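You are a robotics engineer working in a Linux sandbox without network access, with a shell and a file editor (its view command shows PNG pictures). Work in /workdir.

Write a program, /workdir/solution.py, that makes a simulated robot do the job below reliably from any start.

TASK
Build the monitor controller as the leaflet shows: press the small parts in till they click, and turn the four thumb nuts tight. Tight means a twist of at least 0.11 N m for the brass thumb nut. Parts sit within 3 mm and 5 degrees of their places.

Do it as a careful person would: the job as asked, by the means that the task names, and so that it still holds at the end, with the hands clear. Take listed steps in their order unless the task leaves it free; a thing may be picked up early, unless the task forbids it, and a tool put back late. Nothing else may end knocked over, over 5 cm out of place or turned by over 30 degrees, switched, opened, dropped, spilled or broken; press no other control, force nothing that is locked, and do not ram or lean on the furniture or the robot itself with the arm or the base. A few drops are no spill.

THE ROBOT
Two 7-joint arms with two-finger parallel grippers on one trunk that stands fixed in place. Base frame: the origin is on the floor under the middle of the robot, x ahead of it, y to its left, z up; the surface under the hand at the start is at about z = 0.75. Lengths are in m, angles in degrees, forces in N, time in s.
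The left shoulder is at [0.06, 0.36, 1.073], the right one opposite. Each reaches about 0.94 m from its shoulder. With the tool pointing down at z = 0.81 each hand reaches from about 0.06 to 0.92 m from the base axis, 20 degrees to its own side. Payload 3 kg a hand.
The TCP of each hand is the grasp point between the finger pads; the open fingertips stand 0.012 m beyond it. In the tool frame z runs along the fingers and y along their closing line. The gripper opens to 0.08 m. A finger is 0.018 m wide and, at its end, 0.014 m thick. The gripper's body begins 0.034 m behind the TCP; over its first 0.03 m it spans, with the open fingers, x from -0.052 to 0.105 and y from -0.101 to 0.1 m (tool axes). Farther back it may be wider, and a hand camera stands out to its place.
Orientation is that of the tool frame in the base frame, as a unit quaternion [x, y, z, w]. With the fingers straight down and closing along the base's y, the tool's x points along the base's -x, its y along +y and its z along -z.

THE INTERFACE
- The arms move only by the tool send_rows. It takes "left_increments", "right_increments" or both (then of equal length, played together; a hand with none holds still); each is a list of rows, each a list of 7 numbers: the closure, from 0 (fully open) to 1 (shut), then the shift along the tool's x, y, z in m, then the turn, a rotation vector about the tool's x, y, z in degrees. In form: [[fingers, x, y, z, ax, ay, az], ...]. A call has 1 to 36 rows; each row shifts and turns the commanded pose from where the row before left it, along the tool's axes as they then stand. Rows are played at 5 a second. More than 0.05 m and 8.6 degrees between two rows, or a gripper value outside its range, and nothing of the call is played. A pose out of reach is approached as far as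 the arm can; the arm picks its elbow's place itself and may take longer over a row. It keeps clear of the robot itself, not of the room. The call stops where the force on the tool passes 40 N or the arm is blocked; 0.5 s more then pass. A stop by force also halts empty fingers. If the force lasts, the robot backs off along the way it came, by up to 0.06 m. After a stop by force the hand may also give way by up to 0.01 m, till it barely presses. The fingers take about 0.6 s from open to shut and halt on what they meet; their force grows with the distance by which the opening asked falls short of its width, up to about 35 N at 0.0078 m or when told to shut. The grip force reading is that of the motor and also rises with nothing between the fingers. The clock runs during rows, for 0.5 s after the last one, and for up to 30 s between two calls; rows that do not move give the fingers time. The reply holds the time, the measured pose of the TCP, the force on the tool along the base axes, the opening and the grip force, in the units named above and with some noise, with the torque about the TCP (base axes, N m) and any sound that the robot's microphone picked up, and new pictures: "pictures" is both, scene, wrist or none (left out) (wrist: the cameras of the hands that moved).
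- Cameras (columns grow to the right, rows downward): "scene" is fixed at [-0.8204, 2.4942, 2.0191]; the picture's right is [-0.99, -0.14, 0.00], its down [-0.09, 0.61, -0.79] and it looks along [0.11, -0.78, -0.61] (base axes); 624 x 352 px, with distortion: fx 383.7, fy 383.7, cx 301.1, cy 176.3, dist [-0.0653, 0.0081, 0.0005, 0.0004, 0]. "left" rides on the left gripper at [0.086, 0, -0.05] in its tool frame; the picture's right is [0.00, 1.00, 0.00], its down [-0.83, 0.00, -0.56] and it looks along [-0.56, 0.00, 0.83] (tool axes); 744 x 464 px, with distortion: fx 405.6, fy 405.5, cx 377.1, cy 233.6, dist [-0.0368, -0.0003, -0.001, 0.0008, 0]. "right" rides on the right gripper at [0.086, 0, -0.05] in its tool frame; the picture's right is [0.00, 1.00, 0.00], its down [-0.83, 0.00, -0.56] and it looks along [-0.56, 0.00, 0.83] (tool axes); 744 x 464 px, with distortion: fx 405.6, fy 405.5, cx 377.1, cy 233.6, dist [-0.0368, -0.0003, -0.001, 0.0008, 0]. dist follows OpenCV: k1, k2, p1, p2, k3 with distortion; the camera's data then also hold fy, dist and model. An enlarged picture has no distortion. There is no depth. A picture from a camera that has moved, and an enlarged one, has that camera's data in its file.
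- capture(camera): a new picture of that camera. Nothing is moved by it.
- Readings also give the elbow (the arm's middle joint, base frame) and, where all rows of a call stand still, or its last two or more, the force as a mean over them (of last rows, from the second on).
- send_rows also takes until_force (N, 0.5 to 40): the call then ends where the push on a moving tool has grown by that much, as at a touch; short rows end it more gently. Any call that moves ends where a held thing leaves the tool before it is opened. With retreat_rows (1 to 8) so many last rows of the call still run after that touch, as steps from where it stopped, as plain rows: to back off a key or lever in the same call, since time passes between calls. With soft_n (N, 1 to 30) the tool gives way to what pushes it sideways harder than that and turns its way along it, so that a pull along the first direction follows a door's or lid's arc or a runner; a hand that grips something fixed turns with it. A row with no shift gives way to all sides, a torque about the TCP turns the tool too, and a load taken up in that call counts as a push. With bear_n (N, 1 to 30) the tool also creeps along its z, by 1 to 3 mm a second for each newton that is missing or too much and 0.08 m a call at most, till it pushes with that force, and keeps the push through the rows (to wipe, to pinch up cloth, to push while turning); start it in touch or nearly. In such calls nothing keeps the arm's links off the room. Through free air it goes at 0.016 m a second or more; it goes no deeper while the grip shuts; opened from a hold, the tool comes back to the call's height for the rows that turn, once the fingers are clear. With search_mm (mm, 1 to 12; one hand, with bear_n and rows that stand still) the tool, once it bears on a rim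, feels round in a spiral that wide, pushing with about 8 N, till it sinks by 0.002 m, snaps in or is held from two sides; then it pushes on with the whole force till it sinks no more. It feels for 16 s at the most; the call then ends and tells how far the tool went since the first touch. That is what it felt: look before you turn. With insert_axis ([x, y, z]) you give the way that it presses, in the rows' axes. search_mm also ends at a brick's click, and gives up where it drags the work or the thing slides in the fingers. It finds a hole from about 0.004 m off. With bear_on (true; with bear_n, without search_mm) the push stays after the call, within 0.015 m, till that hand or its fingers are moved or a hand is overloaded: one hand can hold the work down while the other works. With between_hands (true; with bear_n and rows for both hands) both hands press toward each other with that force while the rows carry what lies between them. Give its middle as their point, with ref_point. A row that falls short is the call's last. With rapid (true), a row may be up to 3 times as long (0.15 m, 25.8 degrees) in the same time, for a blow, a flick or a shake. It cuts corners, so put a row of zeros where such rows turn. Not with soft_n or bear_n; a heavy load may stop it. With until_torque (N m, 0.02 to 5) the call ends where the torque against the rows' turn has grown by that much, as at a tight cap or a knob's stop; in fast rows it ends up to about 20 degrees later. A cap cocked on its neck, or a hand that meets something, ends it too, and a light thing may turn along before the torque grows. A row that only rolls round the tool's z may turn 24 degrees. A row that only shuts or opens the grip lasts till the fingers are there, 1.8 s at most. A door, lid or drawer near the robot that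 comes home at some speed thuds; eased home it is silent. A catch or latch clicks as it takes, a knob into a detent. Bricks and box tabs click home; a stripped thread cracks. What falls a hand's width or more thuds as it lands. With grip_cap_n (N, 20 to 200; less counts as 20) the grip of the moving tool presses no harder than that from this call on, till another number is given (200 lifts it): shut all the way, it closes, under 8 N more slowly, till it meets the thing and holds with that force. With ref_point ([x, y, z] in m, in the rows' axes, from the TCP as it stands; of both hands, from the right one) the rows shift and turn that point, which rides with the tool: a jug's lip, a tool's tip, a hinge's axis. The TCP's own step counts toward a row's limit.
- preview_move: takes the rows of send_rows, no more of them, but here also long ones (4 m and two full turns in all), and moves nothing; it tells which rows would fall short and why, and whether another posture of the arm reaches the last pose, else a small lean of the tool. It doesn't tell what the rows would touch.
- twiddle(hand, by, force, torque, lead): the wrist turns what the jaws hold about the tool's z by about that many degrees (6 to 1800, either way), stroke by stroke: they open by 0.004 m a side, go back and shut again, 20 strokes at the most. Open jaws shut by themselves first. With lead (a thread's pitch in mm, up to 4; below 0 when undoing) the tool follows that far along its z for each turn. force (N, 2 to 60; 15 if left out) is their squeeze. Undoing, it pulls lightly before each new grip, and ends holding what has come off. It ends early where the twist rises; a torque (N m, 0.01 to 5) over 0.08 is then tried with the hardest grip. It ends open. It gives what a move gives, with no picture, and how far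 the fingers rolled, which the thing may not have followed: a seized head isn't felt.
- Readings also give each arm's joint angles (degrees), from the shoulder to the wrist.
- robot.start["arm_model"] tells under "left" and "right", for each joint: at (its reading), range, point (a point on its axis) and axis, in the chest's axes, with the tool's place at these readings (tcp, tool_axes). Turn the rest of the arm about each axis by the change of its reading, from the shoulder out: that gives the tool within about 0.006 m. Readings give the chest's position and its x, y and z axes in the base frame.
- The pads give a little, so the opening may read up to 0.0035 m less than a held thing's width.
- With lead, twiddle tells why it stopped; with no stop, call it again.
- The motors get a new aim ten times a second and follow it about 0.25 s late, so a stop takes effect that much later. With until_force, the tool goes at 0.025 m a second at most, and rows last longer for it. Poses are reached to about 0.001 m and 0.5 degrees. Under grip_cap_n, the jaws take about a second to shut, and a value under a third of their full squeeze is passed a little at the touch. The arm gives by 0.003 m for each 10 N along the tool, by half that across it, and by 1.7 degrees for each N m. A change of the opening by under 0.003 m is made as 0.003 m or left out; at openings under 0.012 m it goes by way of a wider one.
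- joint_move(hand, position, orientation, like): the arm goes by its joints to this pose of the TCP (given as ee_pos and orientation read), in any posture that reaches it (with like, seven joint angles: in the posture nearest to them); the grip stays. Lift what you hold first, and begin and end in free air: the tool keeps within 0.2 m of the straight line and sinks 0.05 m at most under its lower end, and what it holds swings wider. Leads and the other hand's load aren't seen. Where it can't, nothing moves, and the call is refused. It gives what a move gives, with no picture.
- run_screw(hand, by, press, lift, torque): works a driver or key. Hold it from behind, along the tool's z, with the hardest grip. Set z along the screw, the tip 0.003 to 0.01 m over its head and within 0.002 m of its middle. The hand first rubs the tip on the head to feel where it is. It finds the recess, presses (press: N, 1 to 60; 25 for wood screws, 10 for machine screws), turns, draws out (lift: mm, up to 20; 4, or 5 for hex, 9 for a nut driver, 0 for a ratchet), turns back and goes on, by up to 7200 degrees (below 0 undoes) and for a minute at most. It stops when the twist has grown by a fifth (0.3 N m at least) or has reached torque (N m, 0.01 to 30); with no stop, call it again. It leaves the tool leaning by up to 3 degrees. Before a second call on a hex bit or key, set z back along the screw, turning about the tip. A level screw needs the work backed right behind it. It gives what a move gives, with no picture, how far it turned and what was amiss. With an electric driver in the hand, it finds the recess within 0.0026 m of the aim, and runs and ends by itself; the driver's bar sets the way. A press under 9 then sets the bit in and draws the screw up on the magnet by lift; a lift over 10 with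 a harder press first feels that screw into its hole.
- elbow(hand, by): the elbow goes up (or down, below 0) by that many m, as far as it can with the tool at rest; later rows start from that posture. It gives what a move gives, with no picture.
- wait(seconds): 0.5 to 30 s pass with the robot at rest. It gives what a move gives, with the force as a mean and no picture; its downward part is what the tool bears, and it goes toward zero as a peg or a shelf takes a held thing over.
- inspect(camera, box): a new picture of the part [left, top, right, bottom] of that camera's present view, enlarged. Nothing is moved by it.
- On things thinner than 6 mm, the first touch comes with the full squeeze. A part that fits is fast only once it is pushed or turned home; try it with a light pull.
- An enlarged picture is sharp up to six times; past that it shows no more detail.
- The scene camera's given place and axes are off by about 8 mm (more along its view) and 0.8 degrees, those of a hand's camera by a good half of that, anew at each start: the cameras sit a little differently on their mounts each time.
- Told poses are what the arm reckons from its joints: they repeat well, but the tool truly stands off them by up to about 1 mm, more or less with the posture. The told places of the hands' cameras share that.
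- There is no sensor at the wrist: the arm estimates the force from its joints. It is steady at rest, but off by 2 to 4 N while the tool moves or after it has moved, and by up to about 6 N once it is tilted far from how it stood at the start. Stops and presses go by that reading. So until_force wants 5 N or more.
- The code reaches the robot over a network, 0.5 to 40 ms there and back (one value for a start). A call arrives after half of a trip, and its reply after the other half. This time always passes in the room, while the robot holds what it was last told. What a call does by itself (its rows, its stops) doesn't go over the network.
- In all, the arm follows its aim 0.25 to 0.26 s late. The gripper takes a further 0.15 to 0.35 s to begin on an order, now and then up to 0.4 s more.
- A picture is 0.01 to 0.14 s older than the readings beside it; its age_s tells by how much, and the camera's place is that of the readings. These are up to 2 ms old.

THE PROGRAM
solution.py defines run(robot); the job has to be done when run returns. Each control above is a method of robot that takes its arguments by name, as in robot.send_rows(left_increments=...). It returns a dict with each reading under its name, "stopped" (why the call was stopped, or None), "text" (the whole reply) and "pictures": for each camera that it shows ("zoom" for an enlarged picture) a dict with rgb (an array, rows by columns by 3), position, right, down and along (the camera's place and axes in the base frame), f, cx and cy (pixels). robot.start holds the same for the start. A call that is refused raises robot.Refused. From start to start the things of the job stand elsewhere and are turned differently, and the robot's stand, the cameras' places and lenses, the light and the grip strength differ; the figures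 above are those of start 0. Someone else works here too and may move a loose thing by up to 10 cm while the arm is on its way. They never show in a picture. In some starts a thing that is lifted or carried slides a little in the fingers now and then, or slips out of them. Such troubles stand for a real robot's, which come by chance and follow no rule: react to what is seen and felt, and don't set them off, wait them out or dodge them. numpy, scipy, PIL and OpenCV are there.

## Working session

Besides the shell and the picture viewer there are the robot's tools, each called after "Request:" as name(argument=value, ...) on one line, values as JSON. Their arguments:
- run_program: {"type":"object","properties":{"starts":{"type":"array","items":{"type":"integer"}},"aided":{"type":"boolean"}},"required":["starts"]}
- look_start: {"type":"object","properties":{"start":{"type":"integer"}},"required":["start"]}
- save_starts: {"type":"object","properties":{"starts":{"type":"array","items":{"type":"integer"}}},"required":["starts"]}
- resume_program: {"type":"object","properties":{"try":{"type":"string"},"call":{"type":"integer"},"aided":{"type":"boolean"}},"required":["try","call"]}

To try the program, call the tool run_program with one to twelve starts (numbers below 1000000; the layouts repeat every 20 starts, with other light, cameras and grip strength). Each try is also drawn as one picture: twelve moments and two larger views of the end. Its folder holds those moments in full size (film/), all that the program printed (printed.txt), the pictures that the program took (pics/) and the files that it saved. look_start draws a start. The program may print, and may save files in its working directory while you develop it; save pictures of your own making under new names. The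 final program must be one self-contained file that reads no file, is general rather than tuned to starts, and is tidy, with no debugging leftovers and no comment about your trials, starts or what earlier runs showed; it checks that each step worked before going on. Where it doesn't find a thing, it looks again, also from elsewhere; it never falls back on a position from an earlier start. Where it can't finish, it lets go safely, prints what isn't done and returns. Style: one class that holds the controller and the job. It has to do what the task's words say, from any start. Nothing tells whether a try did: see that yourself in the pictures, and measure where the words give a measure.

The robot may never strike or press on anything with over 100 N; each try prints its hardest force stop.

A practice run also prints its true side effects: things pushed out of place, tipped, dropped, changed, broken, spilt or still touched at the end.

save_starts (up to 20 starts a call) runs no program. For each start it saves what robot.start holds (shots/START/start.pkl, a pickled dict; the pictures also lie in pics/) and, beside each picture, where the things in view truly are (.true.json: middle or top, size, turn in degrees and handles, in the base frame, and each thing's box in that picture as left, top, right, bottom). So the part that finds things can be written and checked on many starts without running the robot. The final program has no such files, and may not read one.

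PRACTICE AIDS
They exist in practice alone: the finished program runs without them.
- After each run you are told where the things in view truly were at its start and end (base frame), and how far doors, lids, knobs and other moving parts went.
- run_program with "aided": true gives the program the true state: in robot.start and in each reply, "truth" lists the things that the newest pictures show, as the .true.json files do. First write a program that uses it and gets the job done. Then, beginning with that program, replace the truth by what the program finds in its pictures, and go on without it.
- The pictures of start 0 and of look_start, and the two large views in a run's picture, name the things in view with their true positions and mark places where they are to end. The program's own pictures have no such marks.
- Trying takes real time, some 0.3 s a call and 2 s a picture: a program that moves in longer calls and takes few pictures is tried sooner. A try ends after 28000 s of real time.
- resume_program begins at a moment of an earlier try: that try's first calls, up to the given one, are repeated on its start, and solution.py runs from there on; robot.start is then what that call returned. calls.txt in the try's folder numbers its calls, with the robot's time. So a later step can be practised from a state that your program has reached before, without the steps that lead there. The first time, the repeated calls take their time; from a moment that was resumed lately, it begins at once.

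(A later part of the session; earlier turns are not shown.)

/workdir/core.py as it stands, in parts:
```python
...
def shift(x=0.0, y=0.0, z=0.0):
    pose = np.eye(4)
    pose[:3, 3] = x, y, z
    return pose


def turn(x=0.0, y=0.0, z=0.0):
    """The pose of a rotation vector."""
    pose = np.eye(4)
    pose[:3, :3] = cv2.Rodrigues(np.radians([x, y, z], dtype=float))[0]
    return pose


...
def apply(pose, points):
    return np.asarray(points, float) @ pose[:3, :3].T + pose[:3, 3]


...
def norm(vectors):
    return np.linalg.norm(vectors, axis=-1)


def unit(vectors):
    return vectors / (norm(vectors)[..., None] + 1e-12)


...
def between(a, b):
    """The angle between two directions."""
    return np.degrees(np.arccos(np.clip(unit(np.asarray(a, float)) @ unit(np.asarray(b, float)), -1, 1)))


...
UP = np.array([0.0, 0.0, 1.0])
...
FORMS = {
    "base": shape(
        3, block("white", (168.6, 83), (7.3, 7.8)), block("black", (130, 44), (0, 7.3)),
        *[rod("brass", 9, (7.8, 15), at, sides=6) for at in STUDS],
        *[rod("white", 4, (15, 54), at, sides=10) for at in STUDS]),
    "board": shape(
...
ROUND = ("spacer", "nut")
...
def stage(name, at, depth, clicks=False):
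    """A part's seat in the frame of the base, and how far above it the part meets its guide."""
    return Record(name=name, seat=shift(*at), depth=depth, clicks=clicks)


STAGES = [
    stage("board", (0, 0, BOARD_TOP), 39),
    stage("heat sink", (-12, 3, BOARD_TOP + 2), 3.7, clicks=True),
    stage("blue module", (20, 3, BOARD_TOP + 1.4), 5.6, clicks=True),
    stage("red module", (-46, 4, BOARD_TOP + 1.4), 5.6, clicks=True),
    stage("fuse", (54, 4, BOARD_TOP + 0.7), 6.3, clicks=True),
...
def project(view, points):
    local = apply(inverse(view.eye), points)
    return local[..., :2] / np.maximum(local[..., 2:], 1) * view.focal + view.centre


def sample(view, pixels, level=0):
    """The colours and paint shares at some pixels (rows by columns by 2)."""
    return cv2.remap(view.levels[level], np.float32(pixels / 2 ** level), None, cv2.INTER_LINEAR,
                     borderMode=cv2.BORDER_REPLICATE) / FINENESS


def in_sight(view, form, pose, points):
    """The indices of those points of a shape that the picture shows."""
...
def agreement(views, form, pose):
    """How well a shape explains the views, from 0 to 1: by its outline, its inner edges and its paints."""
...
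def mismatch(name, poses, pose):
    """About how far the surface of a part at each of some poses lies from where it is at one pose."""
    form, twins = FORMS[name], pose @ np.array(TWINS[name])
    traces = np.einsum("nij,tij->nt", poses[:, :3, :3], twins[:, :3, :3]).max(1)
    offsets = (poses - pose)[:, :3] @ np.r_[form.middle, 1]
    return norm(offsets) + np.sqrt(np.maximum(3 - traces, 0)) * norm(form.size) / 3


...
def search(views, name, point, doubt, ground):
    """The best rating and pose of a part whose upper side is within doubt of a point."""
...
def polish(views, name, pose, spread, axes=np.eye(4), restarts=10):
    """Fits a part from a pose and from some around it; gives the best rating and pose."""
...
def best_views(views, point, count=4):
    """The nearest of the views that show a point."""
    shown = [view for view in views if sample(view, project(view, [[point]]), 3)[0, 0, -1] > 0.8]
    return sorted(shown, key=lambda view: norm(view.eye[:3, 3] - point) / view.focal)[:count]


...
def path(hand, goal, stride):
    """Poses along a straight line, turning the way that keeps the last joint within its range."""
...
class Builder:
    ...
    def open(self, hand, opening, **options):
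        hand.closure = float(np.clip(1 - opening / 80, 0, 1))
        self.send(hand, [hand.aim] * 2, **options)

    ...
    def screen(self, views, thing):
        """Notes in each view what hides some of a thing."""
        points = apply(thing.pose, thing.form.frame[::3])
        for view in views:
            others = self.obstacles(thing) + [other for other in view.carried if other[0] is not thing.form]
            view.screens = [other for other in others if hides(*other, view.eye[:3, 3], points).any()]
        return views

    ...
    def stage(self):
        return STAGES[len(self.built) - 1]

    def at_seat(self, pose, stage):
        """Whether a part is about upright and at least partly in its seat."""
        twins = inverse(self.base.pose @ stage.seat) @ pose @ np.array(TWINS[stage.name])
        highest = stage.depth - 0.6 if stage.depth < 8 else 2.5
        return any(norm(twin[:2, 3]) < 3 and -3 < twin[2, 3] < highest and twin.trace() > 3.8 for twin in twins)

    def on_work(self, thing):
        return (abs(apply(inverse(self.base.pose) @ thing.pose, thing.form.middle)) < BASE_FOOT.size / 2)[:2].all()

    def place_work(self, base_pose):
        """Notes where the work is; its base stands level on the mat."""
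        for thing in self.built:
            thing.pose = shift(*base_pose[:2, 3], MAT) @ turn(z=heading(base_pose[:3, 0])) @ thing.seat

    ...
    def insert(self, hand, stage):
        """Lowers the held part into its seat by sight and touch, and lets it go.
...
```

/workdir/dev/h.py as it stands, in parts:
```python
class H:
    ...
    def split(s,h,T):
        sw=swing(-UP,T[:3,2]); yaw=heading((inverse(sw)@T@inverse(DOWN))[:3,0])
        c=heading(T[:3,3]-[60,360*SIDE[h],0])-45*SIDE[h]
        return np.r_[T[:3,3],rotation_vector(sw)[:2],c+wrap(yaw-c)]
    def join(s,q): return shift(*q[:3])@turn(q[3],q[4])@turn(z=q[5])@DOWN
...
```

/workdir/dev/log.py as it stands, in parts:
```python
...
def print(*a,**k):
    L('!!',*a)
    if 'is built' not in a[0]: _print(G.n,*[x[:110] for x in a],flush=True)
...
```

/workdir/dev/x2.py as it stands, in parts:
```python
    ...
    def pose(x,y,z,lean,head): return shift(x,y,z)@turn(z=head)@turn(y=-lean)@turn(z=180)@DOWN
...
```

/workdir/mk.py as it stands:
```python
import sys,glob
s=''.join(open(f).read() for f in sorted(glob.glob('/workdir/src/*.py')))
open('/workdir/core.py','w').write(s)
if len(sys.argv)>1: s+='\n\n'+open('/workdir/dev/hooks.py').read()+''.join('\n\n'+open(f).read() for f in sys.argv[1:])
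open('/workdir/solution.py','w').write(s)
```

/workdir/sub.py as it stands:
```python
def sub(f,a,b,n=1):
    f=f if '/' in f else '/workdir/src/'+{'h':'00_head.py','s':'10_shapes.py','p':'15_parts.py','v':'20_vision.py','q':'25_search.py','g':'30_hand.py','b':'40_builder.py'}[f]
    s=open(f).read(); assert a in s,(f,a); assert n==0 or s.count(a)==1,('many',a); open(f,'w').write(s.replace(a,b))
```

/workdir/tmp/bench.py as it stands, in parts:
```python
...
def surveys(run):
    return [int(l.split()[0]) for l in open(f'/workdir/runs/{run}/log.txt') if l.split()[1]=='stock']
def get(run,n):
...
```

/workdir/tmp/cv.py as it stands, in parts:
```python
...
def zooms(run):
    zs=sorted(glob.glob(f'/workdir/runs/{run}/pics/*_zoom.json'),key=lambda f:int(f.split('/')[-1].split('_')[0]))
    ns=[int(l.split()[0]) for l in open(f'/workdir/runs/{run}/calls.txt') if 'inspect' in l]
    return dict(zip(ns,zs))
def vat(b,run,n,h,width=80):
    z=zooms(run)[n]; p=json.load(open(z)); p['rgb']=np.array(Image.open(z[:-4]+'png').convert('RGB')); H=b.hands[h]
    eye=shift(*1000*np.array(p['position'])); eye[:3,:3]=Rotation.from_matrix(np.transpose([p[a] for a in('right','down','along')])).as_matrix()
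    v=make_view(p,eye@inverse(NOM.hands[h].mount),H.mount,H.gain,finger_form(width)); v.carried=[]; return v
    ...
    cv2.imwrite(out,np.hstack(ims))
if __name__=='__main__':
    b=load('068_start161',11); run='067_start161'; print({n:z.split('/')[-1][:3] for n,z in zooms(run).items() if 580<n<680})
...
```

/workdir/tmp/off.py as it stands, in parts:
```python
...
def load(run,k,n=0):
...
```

View /workdir/tmp/o1.png

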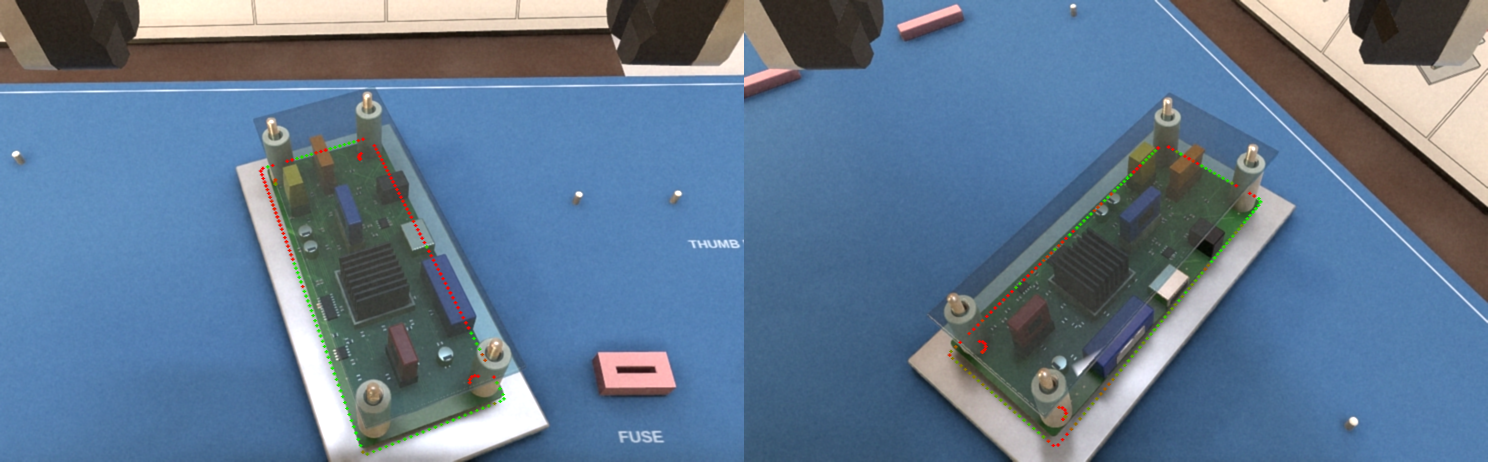

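```bash
cd /workdir/tmp; cat > cv3.py <<'E'
from cv import *
import sys
runs=sorted(os.path.basename(r) for r in glob.glob('/workdir/runs/06[0156]_start*')+glob.glob('/workdir/runs/068_start*'))[int(sys.argv[1])::2]
for run in runs:
    if not os.path.exists(f'/workdir/runs/{run}/log.txt'): continue
    Z=zooms(run); K=0; done=set()
    for l in open(f'/workdir/runs/{run}/log.txt'):
        w=l.split()
        if w[1]=='=====': K=int(w[w.index('sim')-1])
        if w[1]=='stock' and K>=4 and (K>=12,K==11) not in done:
            done.add((K>=12,K==11))
            n=int(w[0]); ns=[m for m in Z if m<=n][-8:]
            try: b=load(run,K)
            except Exception as e: continue
            x,y,_,yaw=re.search(r'\(([-\d.]+),([-\d.]+),([-\d.]+) y([-\d.]+)',l).groups()
            b.place_work(shift(float(x),float(y),757)@turn(z=float(yaw)))
            sv=[vat(b,run,m,k//4) for k,m in enumerate(ns)]; P=b.base.pose@STAGES[10].seat
            near=best_views(sv,apply(P,FORMS['cover'].middle))
            s,R=polish(near,'cover',P,[1,1,1,2,2,2],restarts=0); a=agreement(near,FORMS['cover'],R)
            print(run,n,'K',K,'ON ' if K>=12 else 'off' if K<11 else '?  ',round(s,2),a,'at_seat',b.at_seat(R,STAGES[10]),flush=True)
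E
(python3 cv3.py 0 > a0.txt 2>&1 & python3 cv3.py 1 > a1.txt 2>&1; wait); cat a0.txt a1.txt | sort -k5,5 -k6,6n
```

```text
061_start93 668 K 11 ?   0.22 [0.13 0.   0.48] at_seat True
065_start137 687 K 11 ?   0.38 [0.3  0.   0.73] at_seat True
060_start72 707 K 11 ?   0.42 [0.34 0.   0.81] at_seat True
068_start176 908 K 15 ON  0.32 [0.21 0.   0.71] at_seat True
065_start136 893 K 15 ON  0.33 [0.25 0.   0.64] at_seat True
061_start93 839 K 13 ON  0.34 [0.27 0.   0.65] at_seat True
061_start96 944 K 15 ON  0.34 [0.24 0.   0.7 ] at_seat True
066_start151 812 K 13 ON  0.36 [0.28 0.   0.73] at_seat True
060_start70 736 K 12 ON  0.38 [0.31 0.   0.7 ] at_seat True
065_start129 901 K 15 ON  0.39 [0.29 0.   0.8 ] at_seat True
065_start137 793 K 13 ON  0.39 [0.31 0.   0.73] at_seat True
060_start62 737 K 13 ON  0.4 [0.33 0.   0.75] at_seat True
061_start94 780 K 12 ON  0.4 [0.32 0.   0.79] at_seat True
066_start145 734 K 12 ON  0.4 [0.34 0.   0.72] at_seat True
061_start85 686 K 12 ON  0.43 [0.38 0.   0.74] at_seat True
065_start136 270 K 4 off 0.16 [0.1  0.   0.32] at_seat True
060_start63 314 K 5 off 0.17 [0.09 0.   0.37] at_seat True
065_start120 437 K 4 off 0.17 [0.11 0.   0.32] at_seat True
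066_start144 451 K 5 off 0.17 [0.07 0.   0.42] at_seat True
060_start77 295 K 4 off 0.18 [0.07 0.   0.44] at_seat True
061_start89 227 K 4 off 0.18 [0.08 0.   0.43] at_seat True
061_start87 264 K 4 off 0.19 [0.08 0.   0.48] at_seat True
065_start123 318 K 5 off 0.19 [0.08 0.   0.47] at_seat True
065_start137 402 K 6 off 0.19 [0.09 0.   0.43] at_seat True
061_start93 307 K 5 off 0.2 [0.1  0.   0.44] at_seat True
061_start94 347 K 5 off 0.2 [0.1  0.   0.46] at_seat True
061_start96 408 K 6 off 0.2 [0.12 0.   0.4 ] at_seat True
066_start142 356 K 6 off 0.2 [0.1  0.   0.48] at_seat True
060_start62 501 K 9 off 0.21 [0.09 0.   0.52] at_seat True
060_start72 303 K 5 off 0.21 [0.11 0.   0.49] at_seat True
065_start126 364 K 6 off 0.21 [0.11 0.   0.48] at_seat True
066_start145 516 K 7 off 0.21 [0.09 0.   0.52] at_seat True
065_start129 386 K 5 off 0.22 [0.1  0.   0.51] at_seat True
066_start151 565 K 10 off 0.24 [0.13 0.   0.56] at_seat True
066_start158 388 K 6 off 0.27 [0.16 0.   0.6 ] at_seat True
```

```bash
cd /workdir/tmp; cat > cv4.py <<'E'
from cv import *
import sys
runs=sorted(os.path.basename(r) for r in glob.glob('/workdir/runs/06[0156]_start*')+glob.glob('/workdir/runs/068_start*'))
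cases=[]
for run in runs:
    if not os.path.exists(f'/workdir/runs/{run}/log.txt'): continue
    side=None
    for l in open(f'/workdir/runs/{run}/log.txt'):
        w=l.split()
        if w[1]=='insert': side=w[2]
        if w[1]=='sight_work': last=l
        if w[1]=='confirm' and w[2]=='cover':
            x,y,_,yaw=re.search(r'\(([-\d.]+),([-\d.]+),([-\d.]+) y([-\d.]+)',last).groups()
            cases.append((run,run,int(w[0]),side=='right',float(x),float(y),float(yaw))); break
cases.append(('068_start161','067_start161',597,0,669.7,7.1,20.1))
for st_run,run,n,h,x,y,yaw in cases[int(sys.argv[1])::2]:
    b=load(st_run,11); b.place_work(shift(x,y,757)@turn(z=yaw)); st=b.stage(); b.loose=[t for t in b.loose if t.name!='cover']
    th=Record(name='cover',form=FORMS['cover'],pose=b.base.pose@st.seat); v=b.screen([vat(b,run,n,int(h),50)],th); out=[]
    for sp in ([.3,.3,3,1,1,1],[1.5,1.5,3,1,1,1],[2,2,2,.6,.6,1]):
        s,Q=polish(v,'cover',th.pose,sp,restarts=6); d=(Q-th.pose)[:3]@[0,0,1.5,1]
        out.append(f"{s:.2f} xy{norm(d[:2]):.1f} z{d[2]:+.1f} t{between(Q[:3,2],UP):.1f} m{mismatch('cover',Q[None],th.pose)[0]:.1f}")
    print(run.ljust(13),' | '.join(out),flush=True)
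E
(python3 cv4.py 0 > a0.txt 2>&1 & python3 cv4.py 1 > a1.txt 2>&1; wait); cat a0.txt a1.txt | sort
```

```text
060_start61   0.40 xy0.1 z-1.5 t0.6 m2.1 | 0.47 xy1.3 z-0.3 t0.1 m1.5 | 0.47 xy1.3 z-0.3 t0.0 m1.6
060_start62   0.36 xy0.7 z-5.2 t0.8 m6.0 | 0.48 xy1.9 z-0.4 t0.2 m2.1 | 0.48 xy2.0 z-0.2 t0.1 m2.1
060_start63   0.41 xy0.3 z-1.0 t0.4 m1.4 | 0.43 xy0.4 z-1.0 t0.1 m1.2 | 0.43 xy0.5 z-1.0 t0.0 m1.2
060_start64   0.35 xy0.1 z-0.5 t0.4 m1.1 | 0.40 xy0.9 z-0.5 t0.3 m1.3 | 0.39 xy0.9 z-0.3 t0.1 m1.1
060_start68   0.41 xy0.3 z-2.1 t0.7 m2.8 | 0.48 xy1.6 z-0.3 t0.3 m1.9 | 0.48 xy1.3 z-0.2 t0.1 m1.5
060_start70   0.45 xy0.3 z+0.0 t0.4 m0.8 | 0.53 xy0.8 z-0.4 t0.1 m1.1 | 0.53 xy0.8 z-0.4 t0.1 m1.1
060_start72   0.43 xy0.2 z-1.0 t0.2 m1.5 | 0.45 xy0.5 z-1.2 t0.2 m1.8 | 0.45 xy0.5 z-1.2 t0.1 m1.7
060_start77   0.40 xy0.2 z-0.5 t0.3 m0.9 | 0.42 xy0.6 z-0.6 t0.0 m0.9 | 0.42 xy0.6 z-0.6 t0.0 m0.9
060_start78   0.47 xy0.2 z-1.3 t0.6 m1.8 | 0.53 xy0.8 z-0.3 t0.1 m1.0 | 0.53 xy0.8 z-0.3 t0.0 m1.0
061_start80   0.44 xy0.2 z+0.1 t0.2 m0.4 | 0.45 xy0.5 z-0.4 t0.2 m0.9 | 0.45 xy0.5 z-0.3 t0.1 m0.8
061_start85   0.44 xy0.2 z-1.2 t0.8 m2.0 | 0.47 xy0.9 z-0.6 t0.4 m1.6 | 0.46 xy1.0 z-0.4 t0.2 m1.4
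061_start86   0.42 xy0.2 z-1.0 t0.5 m1.5 | 0.47 xy1.0 z+0.0 t0.1 m1.2 | 0.47 xy0.8 z+0.0 t0.0 m1.0
061_start87   0.41 xy0.2 z+0.8 t0.7 m1.5 | 0.49 xy1.1 z-0.8 t0.2 m1.5 | 0.49 xy1.1 z-0.8 t0.1 m1.4
061_start89   0.45 xy0.2 z-1.3 t0.7 m1.9 | 0.50 xy0.8 z-0.1 t0.1 m0.9 | 0.50 xy0.9 z-0.1 t0.0 m0.9
061_start91   0.39 xy0.9 z-4.1 t1.0 m5.1 | 0.53 xy2.0 z-1.0 t0.2 m2.3 | 0.53 xy2.0 z-0.9 t0.1 m2.3
061_start93   0.49 xy0.2 z-0.2 t0.1 m0.5 | 0.53 xy0.7 z-0.5 t0.0 m1.0 | 0.53 xy0.7 z-0.5 t0.0 m1.0
061_start94   0.40 xy0.7 z-2.6 t1.7 m4.3 | 0.51 xy1.2 z-0.6 t0.1 m1.5 | 0.51 xy1.2 z-0.6 t0.1 m1.5
061_start95   0.30 xy0.1 z+0.5 t0.1 m1.3 | 0.43 xy1.8 z-0.6 t0.2 m2.2 | 0.43 xy1.9 z-0.6 t0.1 m2.2
061_start96   0.33 xy0.1 z+2.6 t0.3 m3.0 | 0.40 xy2.0 z+1.3 t0.4 m2.8 | 0.40 xy2.4 z+0.6 t0.2 m2.6
065_start120  0.44 xy0.3 z+0.4 t0.4 m0.9 | 0.49 xy1.4 z-0.2 t0.2 m1.6 | 0.46 xy1.2 z-0.1 t0.1 m1.3
065_start121  0.45 xy0.2 z-0.3 t0.2 m0.6 | 0.46 xy0.8 z-0.2 t0.1 m0.9 | 0.46 xy0.9 z-0.2 t0.1 m0.9
065_start123  0.43 xy0.2 z+0.5 t0.5 m1.0 | 0.48 xy1.0 z-0.9 t0.2 m1.5 | 0.48 xy0.9 z-0.7 t0.1 m1.2
065_start126  0.37 xy0.7 z-2.4 t1.0 m3.4 | 0.49 xy1.2 z-0.4 t0.1 m1.4 | 0.49 xy1.2 z-0.3 t0.0 m1.3
065_start128  0.38 xy0.2 z-1.2 t0.6 m1.8 | 0.44 xy1.1 z-0.2 t0.1 m1.3 | 0.44 xy1.1 z-0.2 t0.1 m1.3
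065_start129  0.42 xy0.3 z-0.7 t0.3 m1.1 | 0.50 xy1.1 z-0.1 t0.1 m1.3 | 0.50 xy1.1 z-0.1 t0.1 m1.2
065_start132  0.38 xy0.1 z-0.8 t0.3 m1.1 | 0.43 xy1.0 z-0.0 t0.2 m1.2 | 0.43 xy1.0 z-0.1 t0.1 m1.2
065_start135  0.33 xy0.8 z-4.5 t1.2 m5.7 | 0.46 xy1.8 z-0.2 t0.1 m1.9 | 0.46 xy1.8 z-0.2 t0.0 m1.8
065_start136  0.34 xy0.1 z+1.1 t0.4 m1.5 | 0.40 xy1.1 z+0.8 t0.6 m2.0 | 0.39 xy1.4 z-0.2 t0.0 m1.8
065_start137  0.43 xy0.2 z-0.6 t0.1 m0.8 | 0.42 xy0.7 z-0.8 t0.3 m1.4 | 0.44 xy0.4 z-0.8 t0.0 m0.9
066_start142  0.42 xy0.8 z-1.6 t0.9 m2.7 | 0.48 xy0.9 z-0.9 t0.1 m1.7 | 0.48 xy0.9 z-0.9 t0.1 m1.7
066_start144  0.32 xy0.6 z-3.6 t1.1 m4.7 | 0.42 xy1.6 z-0.3 t0.2 m1.9 | 0.42 xy1.7 z-0.2 t0.1 m1.9
066_start145  0.43 xy0.2 z+0.4 t0.5 m0.9 | 0.48 xy0.9 z-0.4 t0.1 m1.1 | 0.48 xy0.9 z-0.4 t0.0 m1.1
066_start147  0.35 xy0.2 z-0.4 t0.2 m0.8 | 0.44 xy1.2 z-0.6 t0.3 m1.6 | 0.44 xy1.2 z-0.5 t0.1 m1.5
066_start150  0.43 xy0.2 z-0.1 t0.3 m0.7 | 0.52 xy1.1 z-0.5 t0.2 m1.5 | 0.52 xy1.1 z-0.5 t0.1 m1.5
066_start151  0.42 xy0.2 z-0.2 t0.1 m0.5 | 0.43 xy0.4 z-0.3 t0.0 m0.5 | 0.43 xy0.4 z-0.2 t0.0 m0.5
066_start153  0.38 xy0.2 z-0.1 t0.1 m0.4 | 0.42 xy0.9 z-0.6 t0.1 m1.2 | 0.42 xy0.9 z-0.6 t0.1 m1.2
066_start154  0.44 xy0.2 z-0.5 t0.0 m0.8 | 0.45 xy0.4 z-0.5 t0.1 m0.8 | 0.45 xy0.4 z-0.5 t0.0 m0.8
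066_start158  0.41 xy0.1 z+0.5 t0.4 m1.1 | 0.49 xy1.0 z-0.0 t0.1 m1.2 | 0.49 xy1.0 z-0.0 t0.1 m1.1
066_start159  0.40 xy0.8 z-3.2 t0.8 m4.0 | 0.50 xy1.4 z+0.2 t0.1 m1.6 | 0.50 xy1.5 z+0.2 t0.0 m1.6
067_start161  0.40 xy0.6 z-2.9 t1.6 m4.5 | 0.50 xy1.4 z-0.0 t0.1 m1.5 | 0.50 xy1.4 z-0.0 t0.0 m1.5
068_start161  0.37 xy0.2 z+0.4 t0.2 m1.3 | 0.48 xy1.6 z+0.3 t0.1 m1.7 | 0.48 xy1.6 z+0.3 t0.1 m1.7
068_start176  0.34 xy0.1 z-0.3 t0.3 m0.6 | 0.35 xy0.5 z-1.1 t0.2 m1.4 | 0.35 xy0.5 z-0.9 t0.1 m1.2
```

```bash
cd /workdir/tmp; cat > cv5.py <<'E'
from cv import *
import sys
runs=sorted(os.path.basename(r) for r in glob.glob('/workdir/runs/06[56]_start*')+glob.glob('/workdir/runs/068_start*'))
F=FORMS['cover']
def P4(l):
    x,y,z,yaw,t=map(float,re.search(r'\(([-\d.]+),([-\d.]+),([-\d.]+) y([-\d.]+) t([-\d.]+)',l).groups()); return shift(x,y,z)@turn(z=yaw)
for run in runs[int(sys.argv[1])::2]:
    side=None; K=0; got={}
    for l in open(f'/workdir/runs/{run}/log.txt'):
        w=l.split()
        if w[1]=='=====': K=int(w[w.index('sim')-1])
        if w[1] in('insert',): side=w[2]
        if w[1]=='take' and w[3] in('left','right'): side=w[3]
        if w[1]=='sight_work': last=l
        if w[1]=='confirm' and K in (10,11): got.setdefault(K,(int(last.split()[0])+(K==11),side=='right',P4(last)))
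        if w[1]=='take' and w[2]=='cover' and w[3][0]=='0': got['mat']=(int(w[0]),side=='right',P4(l))
    out=[]
    for K in (10,11,'mat'):
        n,h,B=got[K]; b=load(run,11); st=b.stage(); b.loose=[t for t in b.loose if t.name!='cover']
        if K!='mat': b.place_work(B)
        th=Record(name='cover',form=F,pose=b.base.pose@st.seat if K!='mat' else B); v=b.screen([vat(b,run,n,int(h),50 if K!='mat' else 64)],th)
        s,Q=polish(v,'cover',th.pose,[1.5,1.5,3,1,1,1],restarts=6); a=agreement(v,F,Q)
        out.append(f"{K}: {s:.2f} o{a[0]:.2f} p{a[2]:.2f} m{mismatch('cover',Q[None],th.pose)[0]:4.1f}")
    print(run.ljust(13),' | '.join(out),flush=True)
E
(python3 cv5.py 0 > a0.txt 2>&1 & python3 cv5.py 1 > a1.txt 2>&1; wait); cat a0.txt a1.txt | sort; cd ..; grep -h " \(study\|take\|sight_load\) cover 0" runs/06[0-8]_start*/log.txt | awk '{print $2,$4}' | sort | uniq -c | awk '{printf "%s:%s x%s  ",$2,$3,$1} END{print ""}' | cut -c1-2500
```

```text
065_start120  10: 0.24 o0.14 p0.55 m 0.9 | 11: 0.49 o0.54 p0.83 m 1.6 | mat: 0.45 o0.36 p0.89 m 1.1
065_start121  10: 0.24 o0.15 p0.52 m 0.6 | 11: 0.46 o0.36 p0.92 m 0.9 | mat: 0.45 o0.37 p0.87 m 1.1
065_start123  10: 0.37 o0.25 p0.82 m 2.2 | 11: 0.48 o0.43 p0.86 m 1.5 | mat: 0.43 o0.29 p0.95 m 1.1
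065_start126  10: 0.32 o0.24 p0.77 m 4.9 | 11: 0.49 o0.48 p0.79 m 1.4 | mat: 0.43 o0.35 p0.82 m 1.4
065_start128  10: 0.35 o0.30 p0.60 m 0.8 | 11: 0.44 o0.33 p0.92 m 1.3 | mat: 0.38 o0.25 p0.86 m 1.9
065_start129  10: 0.33 o0.22 p0.89 m 7.2 | 11: 0.50 o0.43 p0.94 m 1.3 | mat: 0.40 o0.25 p0.92 m 0.8
065_start132  10: 0.28 o0.14 p0.70 m 0.5 | 11: 0.43 o0.34 p0.86 m 1.2 | mat: 0.44 o0.33 p0.93 m 1.6
065_start135  10: 0.30 o0.21 p0.77 m 5.4 | 11: 0.46 o0.43 p0.78 m 1.9 | mat: 0.42 o0.29 p0.89 m 1.3
065_start136  10: 0.29 o0.24 p0.53 m 1.9 | 11: 0.40 o0.29 p0.85 m 2.0 | mat: 0.42 o0.30 p0.91 m 2.1
065_start137  10: 0.31 o0.17 p0.76 m 2.1 | 11: 0.42 o0.36 p0.79 m 1.4 | mat: 0.46 o0.34 p0.98 m 1.0
066_start142  10: 0.25 o0.13 p0.59 m 1.1 | 11: 0.48 o0.39 p0.94 m 1.7 | mat: 0.40 o0.23 p0.98 m 1.2
066_start144  10: 0.25 o0.17 p0.52 m 1.0 | 11: 0.42 o0.30 p0.89 m 1.9 | mat: 0.42 o0.27 p0.96 m 2.1
066_start145  10: 0.29 o0.15 p0.72 m 1.3 | 11: 0.48 o0.39 p0.95 m 1.1 | mat: 0.43 o0.28 p0.98 m 1.8
066_start147  10: 0.28 o0.12 p0.72 m 2.0 | 11: 0.44 o0.35 p0.87 m 1.6 | mat: 0.42 o0.27 p0.94 m 1.2
066_start150  10: 0.30 o0.18 p0.71 m 1.5 | 11: 0.52 o0.48 p0.92 m 1.5 | mat: 0.44 o0.33 p0.92 m 1.6
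066_start151  10: 0.27 o0.13 p0.67 m 1.8 | 11: 0.43 o0.31 p0.90 m 0.5 | mat: 0.41 o0.27 p0.94 m 1.2
066_start153  10: 0.22 o0.12 p0.50 m 0.7 | 11: 0.42 o0.36 p0.78 m 1.2 | mat: 0.44 o0.33 p0.92 m 1.1
066_start154  10: 0.23 o0.13 p0.54 m 0.5 | 11: 0.45 o0.34 p0.94 m 0.8 | mat: 0.43 o0.32 p0.90 m 1.2
066_start158  10: 0.25 o0.13 p0.59 m 1.2 | 11: 0.49 o0.40 p0.98 m 1.2 | mat: 0.43 o0.29 p0.97 m 1.5
066_start159  10: 0.25 o0.15 p0.55 m 0.6 | 11: 0.50 o0.42 p0.95 m 1.6 | mat: 0.42 o0.28 p0.95 m 1.6
068_start161  10: 0.24 o0.13 p0.56 m 0.3 | 11: 0.48 o0.41 p0.90 m 1.7 | mat: 0.42 o0.32 p0.89 m 1.3
068_start176  10: 0.29 o0.20 p0.60 m 2.3 | 11: 0.35 o0.24 p0.77 m 1.4 | mat: 0.41 o0.28 p0.90 m 1.0
sight_load:0.29 x1  sight_load:0.3 x1  sight_load:0.31 x1  sight_load:0.32 x3  sight_load:0.33 x4  sight_load:0.34 x3  sight_load:0.35 x2  sight_load:0.36 x3  sight_load:0.37 x5  sight_load:0.38 x7  sight_load:0.39 x9  sight_load:0.4 x6  sight_load:0.41 x9  sight_load:0.42 x17  sight_load:0.43 x16  sight_load:0.44 x14  sight_load:0.45 x11  sight_load:0.46 x14  sight_load:0.47 x12  sight_load:0.48 x8  sight_load:0.49 x4  sight_load:0.5 x1  sight_load:0.51 x1  sight_load:0.52 x2  sight_load:0.59 x1  study:0.03 x1  study:0.22 x1  study:0.27 x1  study:0.28 x1  study:0.29 x6  study:0.3 x4  study:0.31 x4  study:0.32 x3  study:0.33 x1  study:0.34 x1  study:0.35 x4  study:0.37 x4  study:0.38 x5  study:0.39 x6  study:0.4 x10  study:0.41 x15  study:0.42 x14  study:0.43 x6  study:0.44 x9  study:0.45 x6  study:0.46 x2  study:0.47 x1  take:0.25 x1  take:0.32 x1  take:0.33 x1  take:0.36 x1  take:0.37 x2  take:0.38 x3  take:0.39 x8  take:0.4 x8  take:0.41 x8  take:0.42 x11  take:0.43 x4  take:0.44 x2  take:0.45 x4  
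```

```bash
cd /workdir/tmp; cat > cv6.py <<'E'
from cv import *
import sys
runs=sorted(os.path.basename(r) for r in glob.glob('/workdir/runs/06[0156]_start*')+glob.glob('/workdir/runs/068_start*'))
def P4(l):
    x,y,z,yaw,t=map(float,re.search(r'\(([-\d.]+),([-\d.]+),([-\d.]+) y([-\d.]+) t([-\d.]+)',l).groups()); return shift(x,y,z)@turn(z=yaw)
def tint(b,views):
    out=[]
    for sp in [t for t in b.built if t.name=='spacer']:
        pts=apply(sp.pose,sp.form.skin.point); cols=[]
        for v in b.screen(views,sp):
            used=np.flatnonzero((unit(v.eye[:3,3]-pts)*(sp.form.skin.normal@sp.pose[:3,:3].T)).sum(1)>.3)
            used=used[(sp.form.skin.point[used,2]>22)]
            used=used[in_sight(v,sp.form,sp.pose,pts[used])]
            if len(used): cols.append(sample(v,project(v,pts[used])[:,None])[:,0,:3])
        if cols:
            c=np.vstack(cols); out.append(np.median(c[:,0]/c[:,1]))
    return np.array(out)
if __name__=='__main__':
  for run in runs[int(sys.argv[1])::2]:
    side=None; K=0; got={}
    if not os.path.exists(f'/workdir/runs/{run}/log.txt'): continue
    for l in open(f'/workdir/runs/{run}/log.txt'):
        w=l.split()
        if w[1]=='=====': K=int(w[w.index('sim')-1])
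        if w[1] in('insert',): side=w[2]
        if w[1]=='take' and w[3] in('left','right'): side=w[3]
        if w[1]=='sight_work': last=l
        if w[1]=='confirm' and K in (10,11): got.setdefault(K,(int(last.split()[0])+(K==11),side=='right',P4(last)))
    out=[]
    if 11 not in got: continue
    for K in (10,11):
        n,h,B=got[K]; b=load(run,11); b.loose=[t for t in b.loose if t.name!='cover']; b.place_work(B)
        t=tint(b,[vat(b,run,n,int(h),50)]); out.append(f"{K}: {np.median(t):.2f} {t}".ljust(34))
    print(run.ljust(13),' | '.join(out),flush=True)
E
(python3 cv6.py 0 > a0.txt 2>&1 & python3 cv6.py 1 > a1.txt 2>&1; wait); cat a0.txt a1.txt | sort
```

```text
060_start61   10: 1.16 [1.14 1.17]               | 11: 0.96 [0.98 0.93 0.95 0.98]    
060_start62   10: 1.10 [1.09 1.11]               | 11: 0.90 [0.88 0.88 0.91 0.95]    
060_start63   10: 1.14 [1.12 1.16]               | 11: 0.97 [0.99 0.97 0.96 0.95]    
060_start64   10: 1.12 [1.08 1.12 1.14]          | 11: 0.95 [1.03 0.95 0.96 0.95]    
060_start68   10: 1.12 [1.11 1.1  1.14 1.17]     | 11: 0.97 [0.96 0.96 0.97 1.02]    
060_start70   10: 1.13 [1.1  1.15]               | 11: 0.94 [0.95 0.95 0.94 0.93]    
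060_start72   10: 1.19 [1.19 1.19]               | 11: 0.97 [0.98 1.01 0.92 0.96]    
060_start77   10: 1.12 [1.12 1.12]               | 11: 0.96 [1.   0.95 0.96 0.97]    
060_start78   10: 1.12 [0.89 1.12 1.18]          | 11: 0.96 [0.94 0.97 0.96 1.02]    
061_start80   10: 1.16 [1.13 1.16 1.19]          | 11: 0.97 [0.94 0.98 0.97 1.05]    
061_start85   10: 1.12 [1.11 1.13]               | 11: 0.97 [0.98 0.96 0.97 0.98]    
061_start86   10: 1.07 [1.08 1.06]               | 11: 0.95 [0.97 0.95 0.94 0.93]    
061_start87   10: 1.20 [1.21 1.19]               | 11: 0.99 [1.08 0.98 0.99 0.98]    
061_start89   10: 1.13 [1.14 1.13]               | 11: 0.95 [0.99 0.95 0.93 0.95]    
061_start91   10: 1.11 [1.12 1.11]               | 11: 0.94 [1.01 0.95 0.93 0.9 ]    
061_start93   10: 1.12 [1.08 1.08 1.17 1.18]     | 11: 0.98 [0.97 0.97 0.99 1.  ]    
061_start94   10: 1.17 [1.15 1.18]               | 11: 0.96 [0.95 1.01 0.96 0.94]    
061_start95   10: 1.15 [1.12 1.17]               | 11: 0.96 [0.98 0.96 0.92 0.95]    
061_start96   10: 1.20 [1.19 1.22]               | 11: 0.96 [0.97 1.01 0.95 0.95]    
065_start120  10: 1.18 [1.14 1.18 1.23]          | 11: 0.99 [0.97 0.99 0.98 1.06]    
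065_start121  10: 1.13 [1.12 1.13]               | 11: 0.95 [0.96 0.91 0.95 0.95]    
065_start123  10: 1.15 [1.14 1.16]               | 11: 0.96 [0.99 0.97 0.95 0.93]    
065_start126  10: 1.17 [1.14 1.2 ]               | 11: 0.99 [1.02 1.01 0.96 0.96]    
065_start128  10: 1.15 [1.13 1.16]               | 11: 0.97 [0.96 0.97 0.96 1.01]    
065_start129  10: 1.17 [1.19 1.15]               | 11: 0.97 [1.02 0.98 0.96 0.97]    
065_start132  10: 1.22 [1.22 1.22]               | 11: 0.98 [0.98 1.04 0.95 0.98]    
065_start135  10: 1.10 [1.08 1.12]               | 11: 0.95 [0.97 0.96 0.93 0.95]    
065_start136  10: 1.17 [1.16 1.17]               | 11: 0.98 [1.   1.   0.94 0.96]    
065_start137  10: 1.10 [1.1 1.1]                 | 11: 0.96 [0.98 0.95 0.94 0.96]    
066_start142  10: 1.06 [1.06 1.03 1.07 1.09]     | 11: 0.93 [0.92 0.91 0.95 0.95]    
066_start144  10: 1.14 [1.07 1.14 1.14]          | 11: 0.97 [1.05 0.97 0.98 0.95]    
066_start145  10: 1.12 [1.11 1.13]               | 11: 0.96 [0.96 0.95 0.94 0.97]    
066_start147  10: 1.14 [1.16 1.13]               | 11: 0.96 [1.04 0.96 0.97 0.95]    
066_start150  10: 1.15 [1.13 1.17]               | 11: 0.97 [0.97 0.96 0.97 0.97]    
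066_start151  10: 1.12 [1.12 1.12]               | 11: 0.96 [1.01 0.96 0.95 0.94]    
066_start153  10: 1.13 [1.11 1.15]               | 11: 0.96 [0.96 0.95 0.96 0.98]    
066_start154  10: 1.16 [1.16 1.15 1.17]          | 11: 0.96 [0.96 0.96 0.94 0.96]    
066_start158  10: 1.11 [0.96 1.11 1.2 ]          | 11: 0.97 [0.92 0.97 0.97 1.  ]    
066_start159  10: 1.16 [1.1  1.16 1.18]          | 11: 0.95 [0.94 0.96 0.95 0.95]    
068_start161  10: 1.15 [1.14 1.09 1.16 1.18]     | 11: 0.96 [0.96 0.95 0.97 0.96]    
068_start176  10: 1.15 [1.13 1.17]               | 11: 0.99 [1.02 1.02 0.95 0.95]    
```

```bash
cd /workdir; python3 - <<'E'
import sys; sys.path.insert(0,'/workdir')
from sub import sub
sub('b','''        known += [Record(name=stage.name, pose=self.base.pose @ stage.seat)
                  for stage in STAGES[len(self.built) - 1:] if stage.name == self.stage().name in ROUND]
''','''        if wanted[0] in ROUND or wanted[0] == "cover" and self.covered(views):
            known += [Record(name=stage.name, pose=self.base.pose @ stage.seat)
                      for stage in STAGES[len(self.built) - 1:] if stage.name == wanted[0]]
''')
sub('b','''    def vacant(self, name, pose):''','''    def covered(self, views):
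        """Whether the spacers are seen through the cover, whose tint takes the red out of their white."""
        colours = []
        for spacer in (thing for thing in self.built if thing.name == "spacer"):
            tops = apply(spacer.pose, [point for point in spacer.form.skin.point if point[2] > 22])
            for view in self.screen(views, spacer):
                shown = in_sight(view, spacer.form, spacer.pose, tops)
                colours += list(sample(view, project(view, tops)[:, None])[shown, 0, :2])
        return sum(red < 1.05 * green for red, green in colours) > len(colours) / 2

    def vacant(self, name, pose):''')
sub('b','''        The clear cover is easily mixed up with its shadow, so it is also tried level, on the mat and on the bars.
''','''        The clear cover is easily mixed up with its shadow, so it is also tried level on what may lie under it:
        the spacers, or else the mat and the bars.
''')
sub('b','''        for height in (0, 8) if name == "cover" else ():
''','''        for height in [] if name != "cover" else [self.stage().seat[2, 3]] if self.on_work(thing) else [0, 8]:
''')
sub('b','''            score, pose = polish(views, thing.name, thing.pose, [0.3, 0.3, 3, 1, 1, 1], restarts=6)
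            if score < 0.3 or mismatch(thing.name, pose[None], thing.pose) > (0.6 if stage.clicks else 2.5):
                raise RuntimeError(f"the {thing.name} isn't home")
''','''            play, limit = (1.5, 3.5) if thing.name == "cover" else (0.3, 0.6 if stage.clicks else 2.5)
            score, pose = polish(views, thing.name, thing.pose, [play, play, 3, 1, 1, 1], restarts=6)
            absent = score < 0.3 or thing.name == "cover" and not self.covered(views)
            if absent or mismatch(thing.name, pose[None], thing.pose) > limit:
                raise RuntimeError(f"the {thing.name} isn't home")
''')
E
python3 mk.py; cd tmp; cat > cv7.py <<'E'
from cv import *
import sys,core
runs=sorted(os.path.basename(r) for r in glob.glob('/workdir/runs/06[0156]_start*')+glob.glob('/workdir/runs/068_start*'))[int(sys.argv[1])::2]
def share(b,views):
    colours=[]
    for spacer in (t for t in b.built if t.name=='spacer'):
        tops=apply(spacer.pose,[p for p in spacer.form.skin.point if p[2]>22])
        for view in b.screen(views,spacer):
            colours+=list(sample(view,project(view,tops)[:,None])[in_sight(view,spacer.form,spacer.pose,tops),0,:2])
    c=np.array(colours); return f"{np.median(c[:,0]/c[:,1]):.2f} n{len(c)} {b.covered(views)}"
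def P4(l):
    x,y,z,yaw,t=map(float,re.search(r'\(([-\d.]+),([-\d.]+),([-\d.]+) y([-\d.]+) t([-\d.]+)',l).groups()); return shift(x,y,z)@turn(z=yaw)
for run in runs:
    if not os.path.exists(f'/workdir/runs/{run}/log.txt'): continue
    Z=zooms(run); K=0; done=set()
    for l in open(f'/workdir/runs/{run}/log.txt'):
        w=l.split()
        if w[1]=='=====': K=int(w[w.index('sim')-1])
        if w[1]=='insert': side=w[2]
        if w[1]=='take' and w[3] in('left','right'): side=w[3]
        if w[1]=='sight_work': last=l
        if w[1]=='confirm' and K in (10,11) and ('c',K) not in done:
            done.add(('c',K)); b=load(run,11); b.loose=[]; b.place_work(P4(last))
            print('close ',K,share(b,[vat(b,run,int(last.split()[0])+(K==11),int(side=='right'),50)]),run,flush=True)
        if w[1]=='stock' and 9<=K<=13 and K not in done:
            done.add(K); ns=[m for m in Z if m<=int(w[0])][-8:]
            b=load(run,K); b.loose=[]; b.place_work(P4(l))
            print('survey',K,share(b,[vat(b,run,m,k//4) for k,m in enumerate(ns)]),run,flush=True)
E
(python3 cv7.py 0 > a0.txt 2>&1 & python3 cv7.py 1 > a1.txt 2>&1; wait); cat a0.txt a1.txt | grep -v close | sort -k2,2n; for k in 10 11; do cat a0.txt a1.txt | grep "close  $k" | awk '{print $3}' | sort -n | tr '\n' ' '; echo; done
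```

```text
survey 9 1.02 n346 True 060_start62
survey 10 1.03 n496 True 066_start151
survey 11 0.92 n661 True 065_start137
survey 11 0.96 n745 True 060_start72
survey 11 1.06 n765 False 061_start93
survey 12 0.93 n652 True 060_start70
survey 12 0.94 n758 True 061_start94
survey 12 0.94 n801 True 066_start145
survey 12 0.95 n743 True 061_start85
survey 13 0.91 n696 True 060_start62
survey 13 0.92 n623 True 065_start137
survey 13 0.92 n669 True 066_start151
survey 13 0.94 n704 True 061_start93
1.07 1.08 1.08 1.09 1.10 1.11 1.11 1.11 1.12 1.12 1.12 1.12 1.12 1.12 1.12 1.13 1.13 1.13 1.13 1.13 1.14 1.14 1.14 1.14 1.14 1.14 1.14 1.15 1.15 1.15 1.16 1.16 1.16 1.17 1.17 1.18 1.18 1.18 1.19 1.19 1.22 
0.89 0.91 0.92 0.93 0.93 0.93 0.93 0.94 0.94 0.94 0.94 0.94 0.94 0.94 0.94 0.94 0.94 0.94 0.94 0.94 0.95 0.95 0.95 0.95 0.95 0.95 0.95 0.95 0.95 0.95 0.96 0.96 0.96 0.96 0.96 0.97 0.97 0.97 0.97 0.97 0.98 
```

```bash
cd /workdir/tmp; python3 - <<'E'
from cv import *
run='067_start176'; Z=zooms(run)
tw=[int(l.split()[0]) for l in open(f'/workdir/runs/{run}/calls.txt') if 'twiddle' in l]; print(tw)
for n,z in Z.items():
    p=json.load(open(z))
    if n>tw[0] and p['f']>500: print(n,z.split('/')[-1][:4],p['position'],p['f'],end=' | ')
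E
```

```text
[637, 639, 641, 644, 684, 686, 688, 690, 757, 759, 761, 763, 1185, 1187, 1189, 1191]
650 700_ [0.7486, 0.073, 0.9037] 1135.6 | 657 707_ [0.5679, -0.1894, 0.9267] 1795.3 | 660 710_ [0.6238, -0.2806, 0.9266] 1796.7 | 664 714_ [0.6261, -0.2591, 0.8521] 1100.6 | 669 719_ [0.6244, -0.2593, 0.8474] 877.7 | 673 723_ [0.5773, 0.068, 0.9119] 873.5 | 677 727_ [0.6381, 0.0468, 0.8868] 873.5 | 696 748_ [0.7444, 0.0976, 0.9016] 1114.2 | 702 754_ [0.6655, -0.1668, 0.9263] 1796.7 | 705 757_ [0.7211, -0.2579, 0.9271] 1813.3 | 709 761_ [0.7101, -0.2331, 0.8515] 1138.6 | 714 766_ [0.711, -0.2318, 0.8484] 903.6 | 731 784_ [0.5314, 0.006, 0.915] 1813.6 | 734 787_ [0.5871, 0.0987, 0.9158] 1813.3 | 738 791_ [0.6095, 0.0869, 0.8512] 1190.3 | 743 796_ [0.6082, 0.0871, 0.8487] 963.2 | 746 799_ [0.6921, 0.1293, 0.9138] 968.3 | 750 803_ [0.7501, 0.1585, 0.8893] 968.3 | 768 823_ [0.7034, 0.095, 0.9029] 1214.9 | 776 831_ [0.6651, -0.0113, 0.9397] 2367.7 | 778 833_ [0.7245, -0.0968, 0.8525] 1813.3 | 787 842_ [0.8746, -0.0436, 0.8876] 1163.0 | 830 886_ [0.6637, -0.0123, 0.9424] 2367.7 | 832 888_ [0.7217, -0.0972, 0.8541] 1813.3 | 840 896_ [0.877, -0.0435, 0.8886] 1163.0 | 877 934_ [0.6778, -0.0038, 0.9378] 1813.3 | 881 938_ [0.7531, -0.129, 0.9371] 1802.4 | 915 973_ [0.7313, 0.5786, 0.879] 1813.3 | 918 976_ [0.7297, 0.4358, 0.8787] 1813.3 | 947 1006 [0.6658, -0.0109, 0.9378] 2367.7 | 950 1009 [0.7241, -0.0957, 0.8502] 1813.3 | 959 1018 [0.8758, -0.0425, 0.8879] 1164.2 | 997 1057 [0.6692, -0.0147, 0.9387] 2367.7 | 1000 1060 [0.7279, -0.0996, 0.8513] 1813.3 | 1009 1069 [0.883, -0.0456, 0.8892] 1171.1 | 1045 1105 [0.6647, -0.0142, 0.9425] 2365.1 | 1047 1107 [0.7234, -0.0996, 0.854] 1813.3 | 1057 1118 [0.8827, -0.0445, 0.8891] 1170.4 | 1095 1156 [0.6671, -0.0108, 0.9384] 2367.7 | 1097 1158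 [0.7261, -0.0962, 0.8511] 1813.3 | 1104 1166 [0.8776, -0.0239, 0.8888] 1135.1 | 1109 1171 [0.8977, -0.0234, 0.8922] 899.5 | 1131 1193 [0.5322, 0.0073, 0.9195] 1813.3 | 1134 1196 [0.5869, 0.1, 0.9189] 1812.6 | 1144 1206 [0.7113, -0.0623, 0.8529] 1142.8 | 1149 1211 [0.7105, -0.0627, 0.8494] 917.3 | 1153 1215 [0.6119, -0.1008, 0.9029] 926.3 | 1158 1220 [0.5393, 0.1586, 0.9538] 1804.2 | 1160 1222 [0.5753, 0.1014, 0.9289] 1114.7 | 1174 1236 [0.6946, 0.1721, 0.9136] 957.3 | 1178 1240 [0.7526, 0.202, 0.8877] 957.3 | 1196 1260 [0.7045, 0.1331, 0.9009] 1206.1 | 
```

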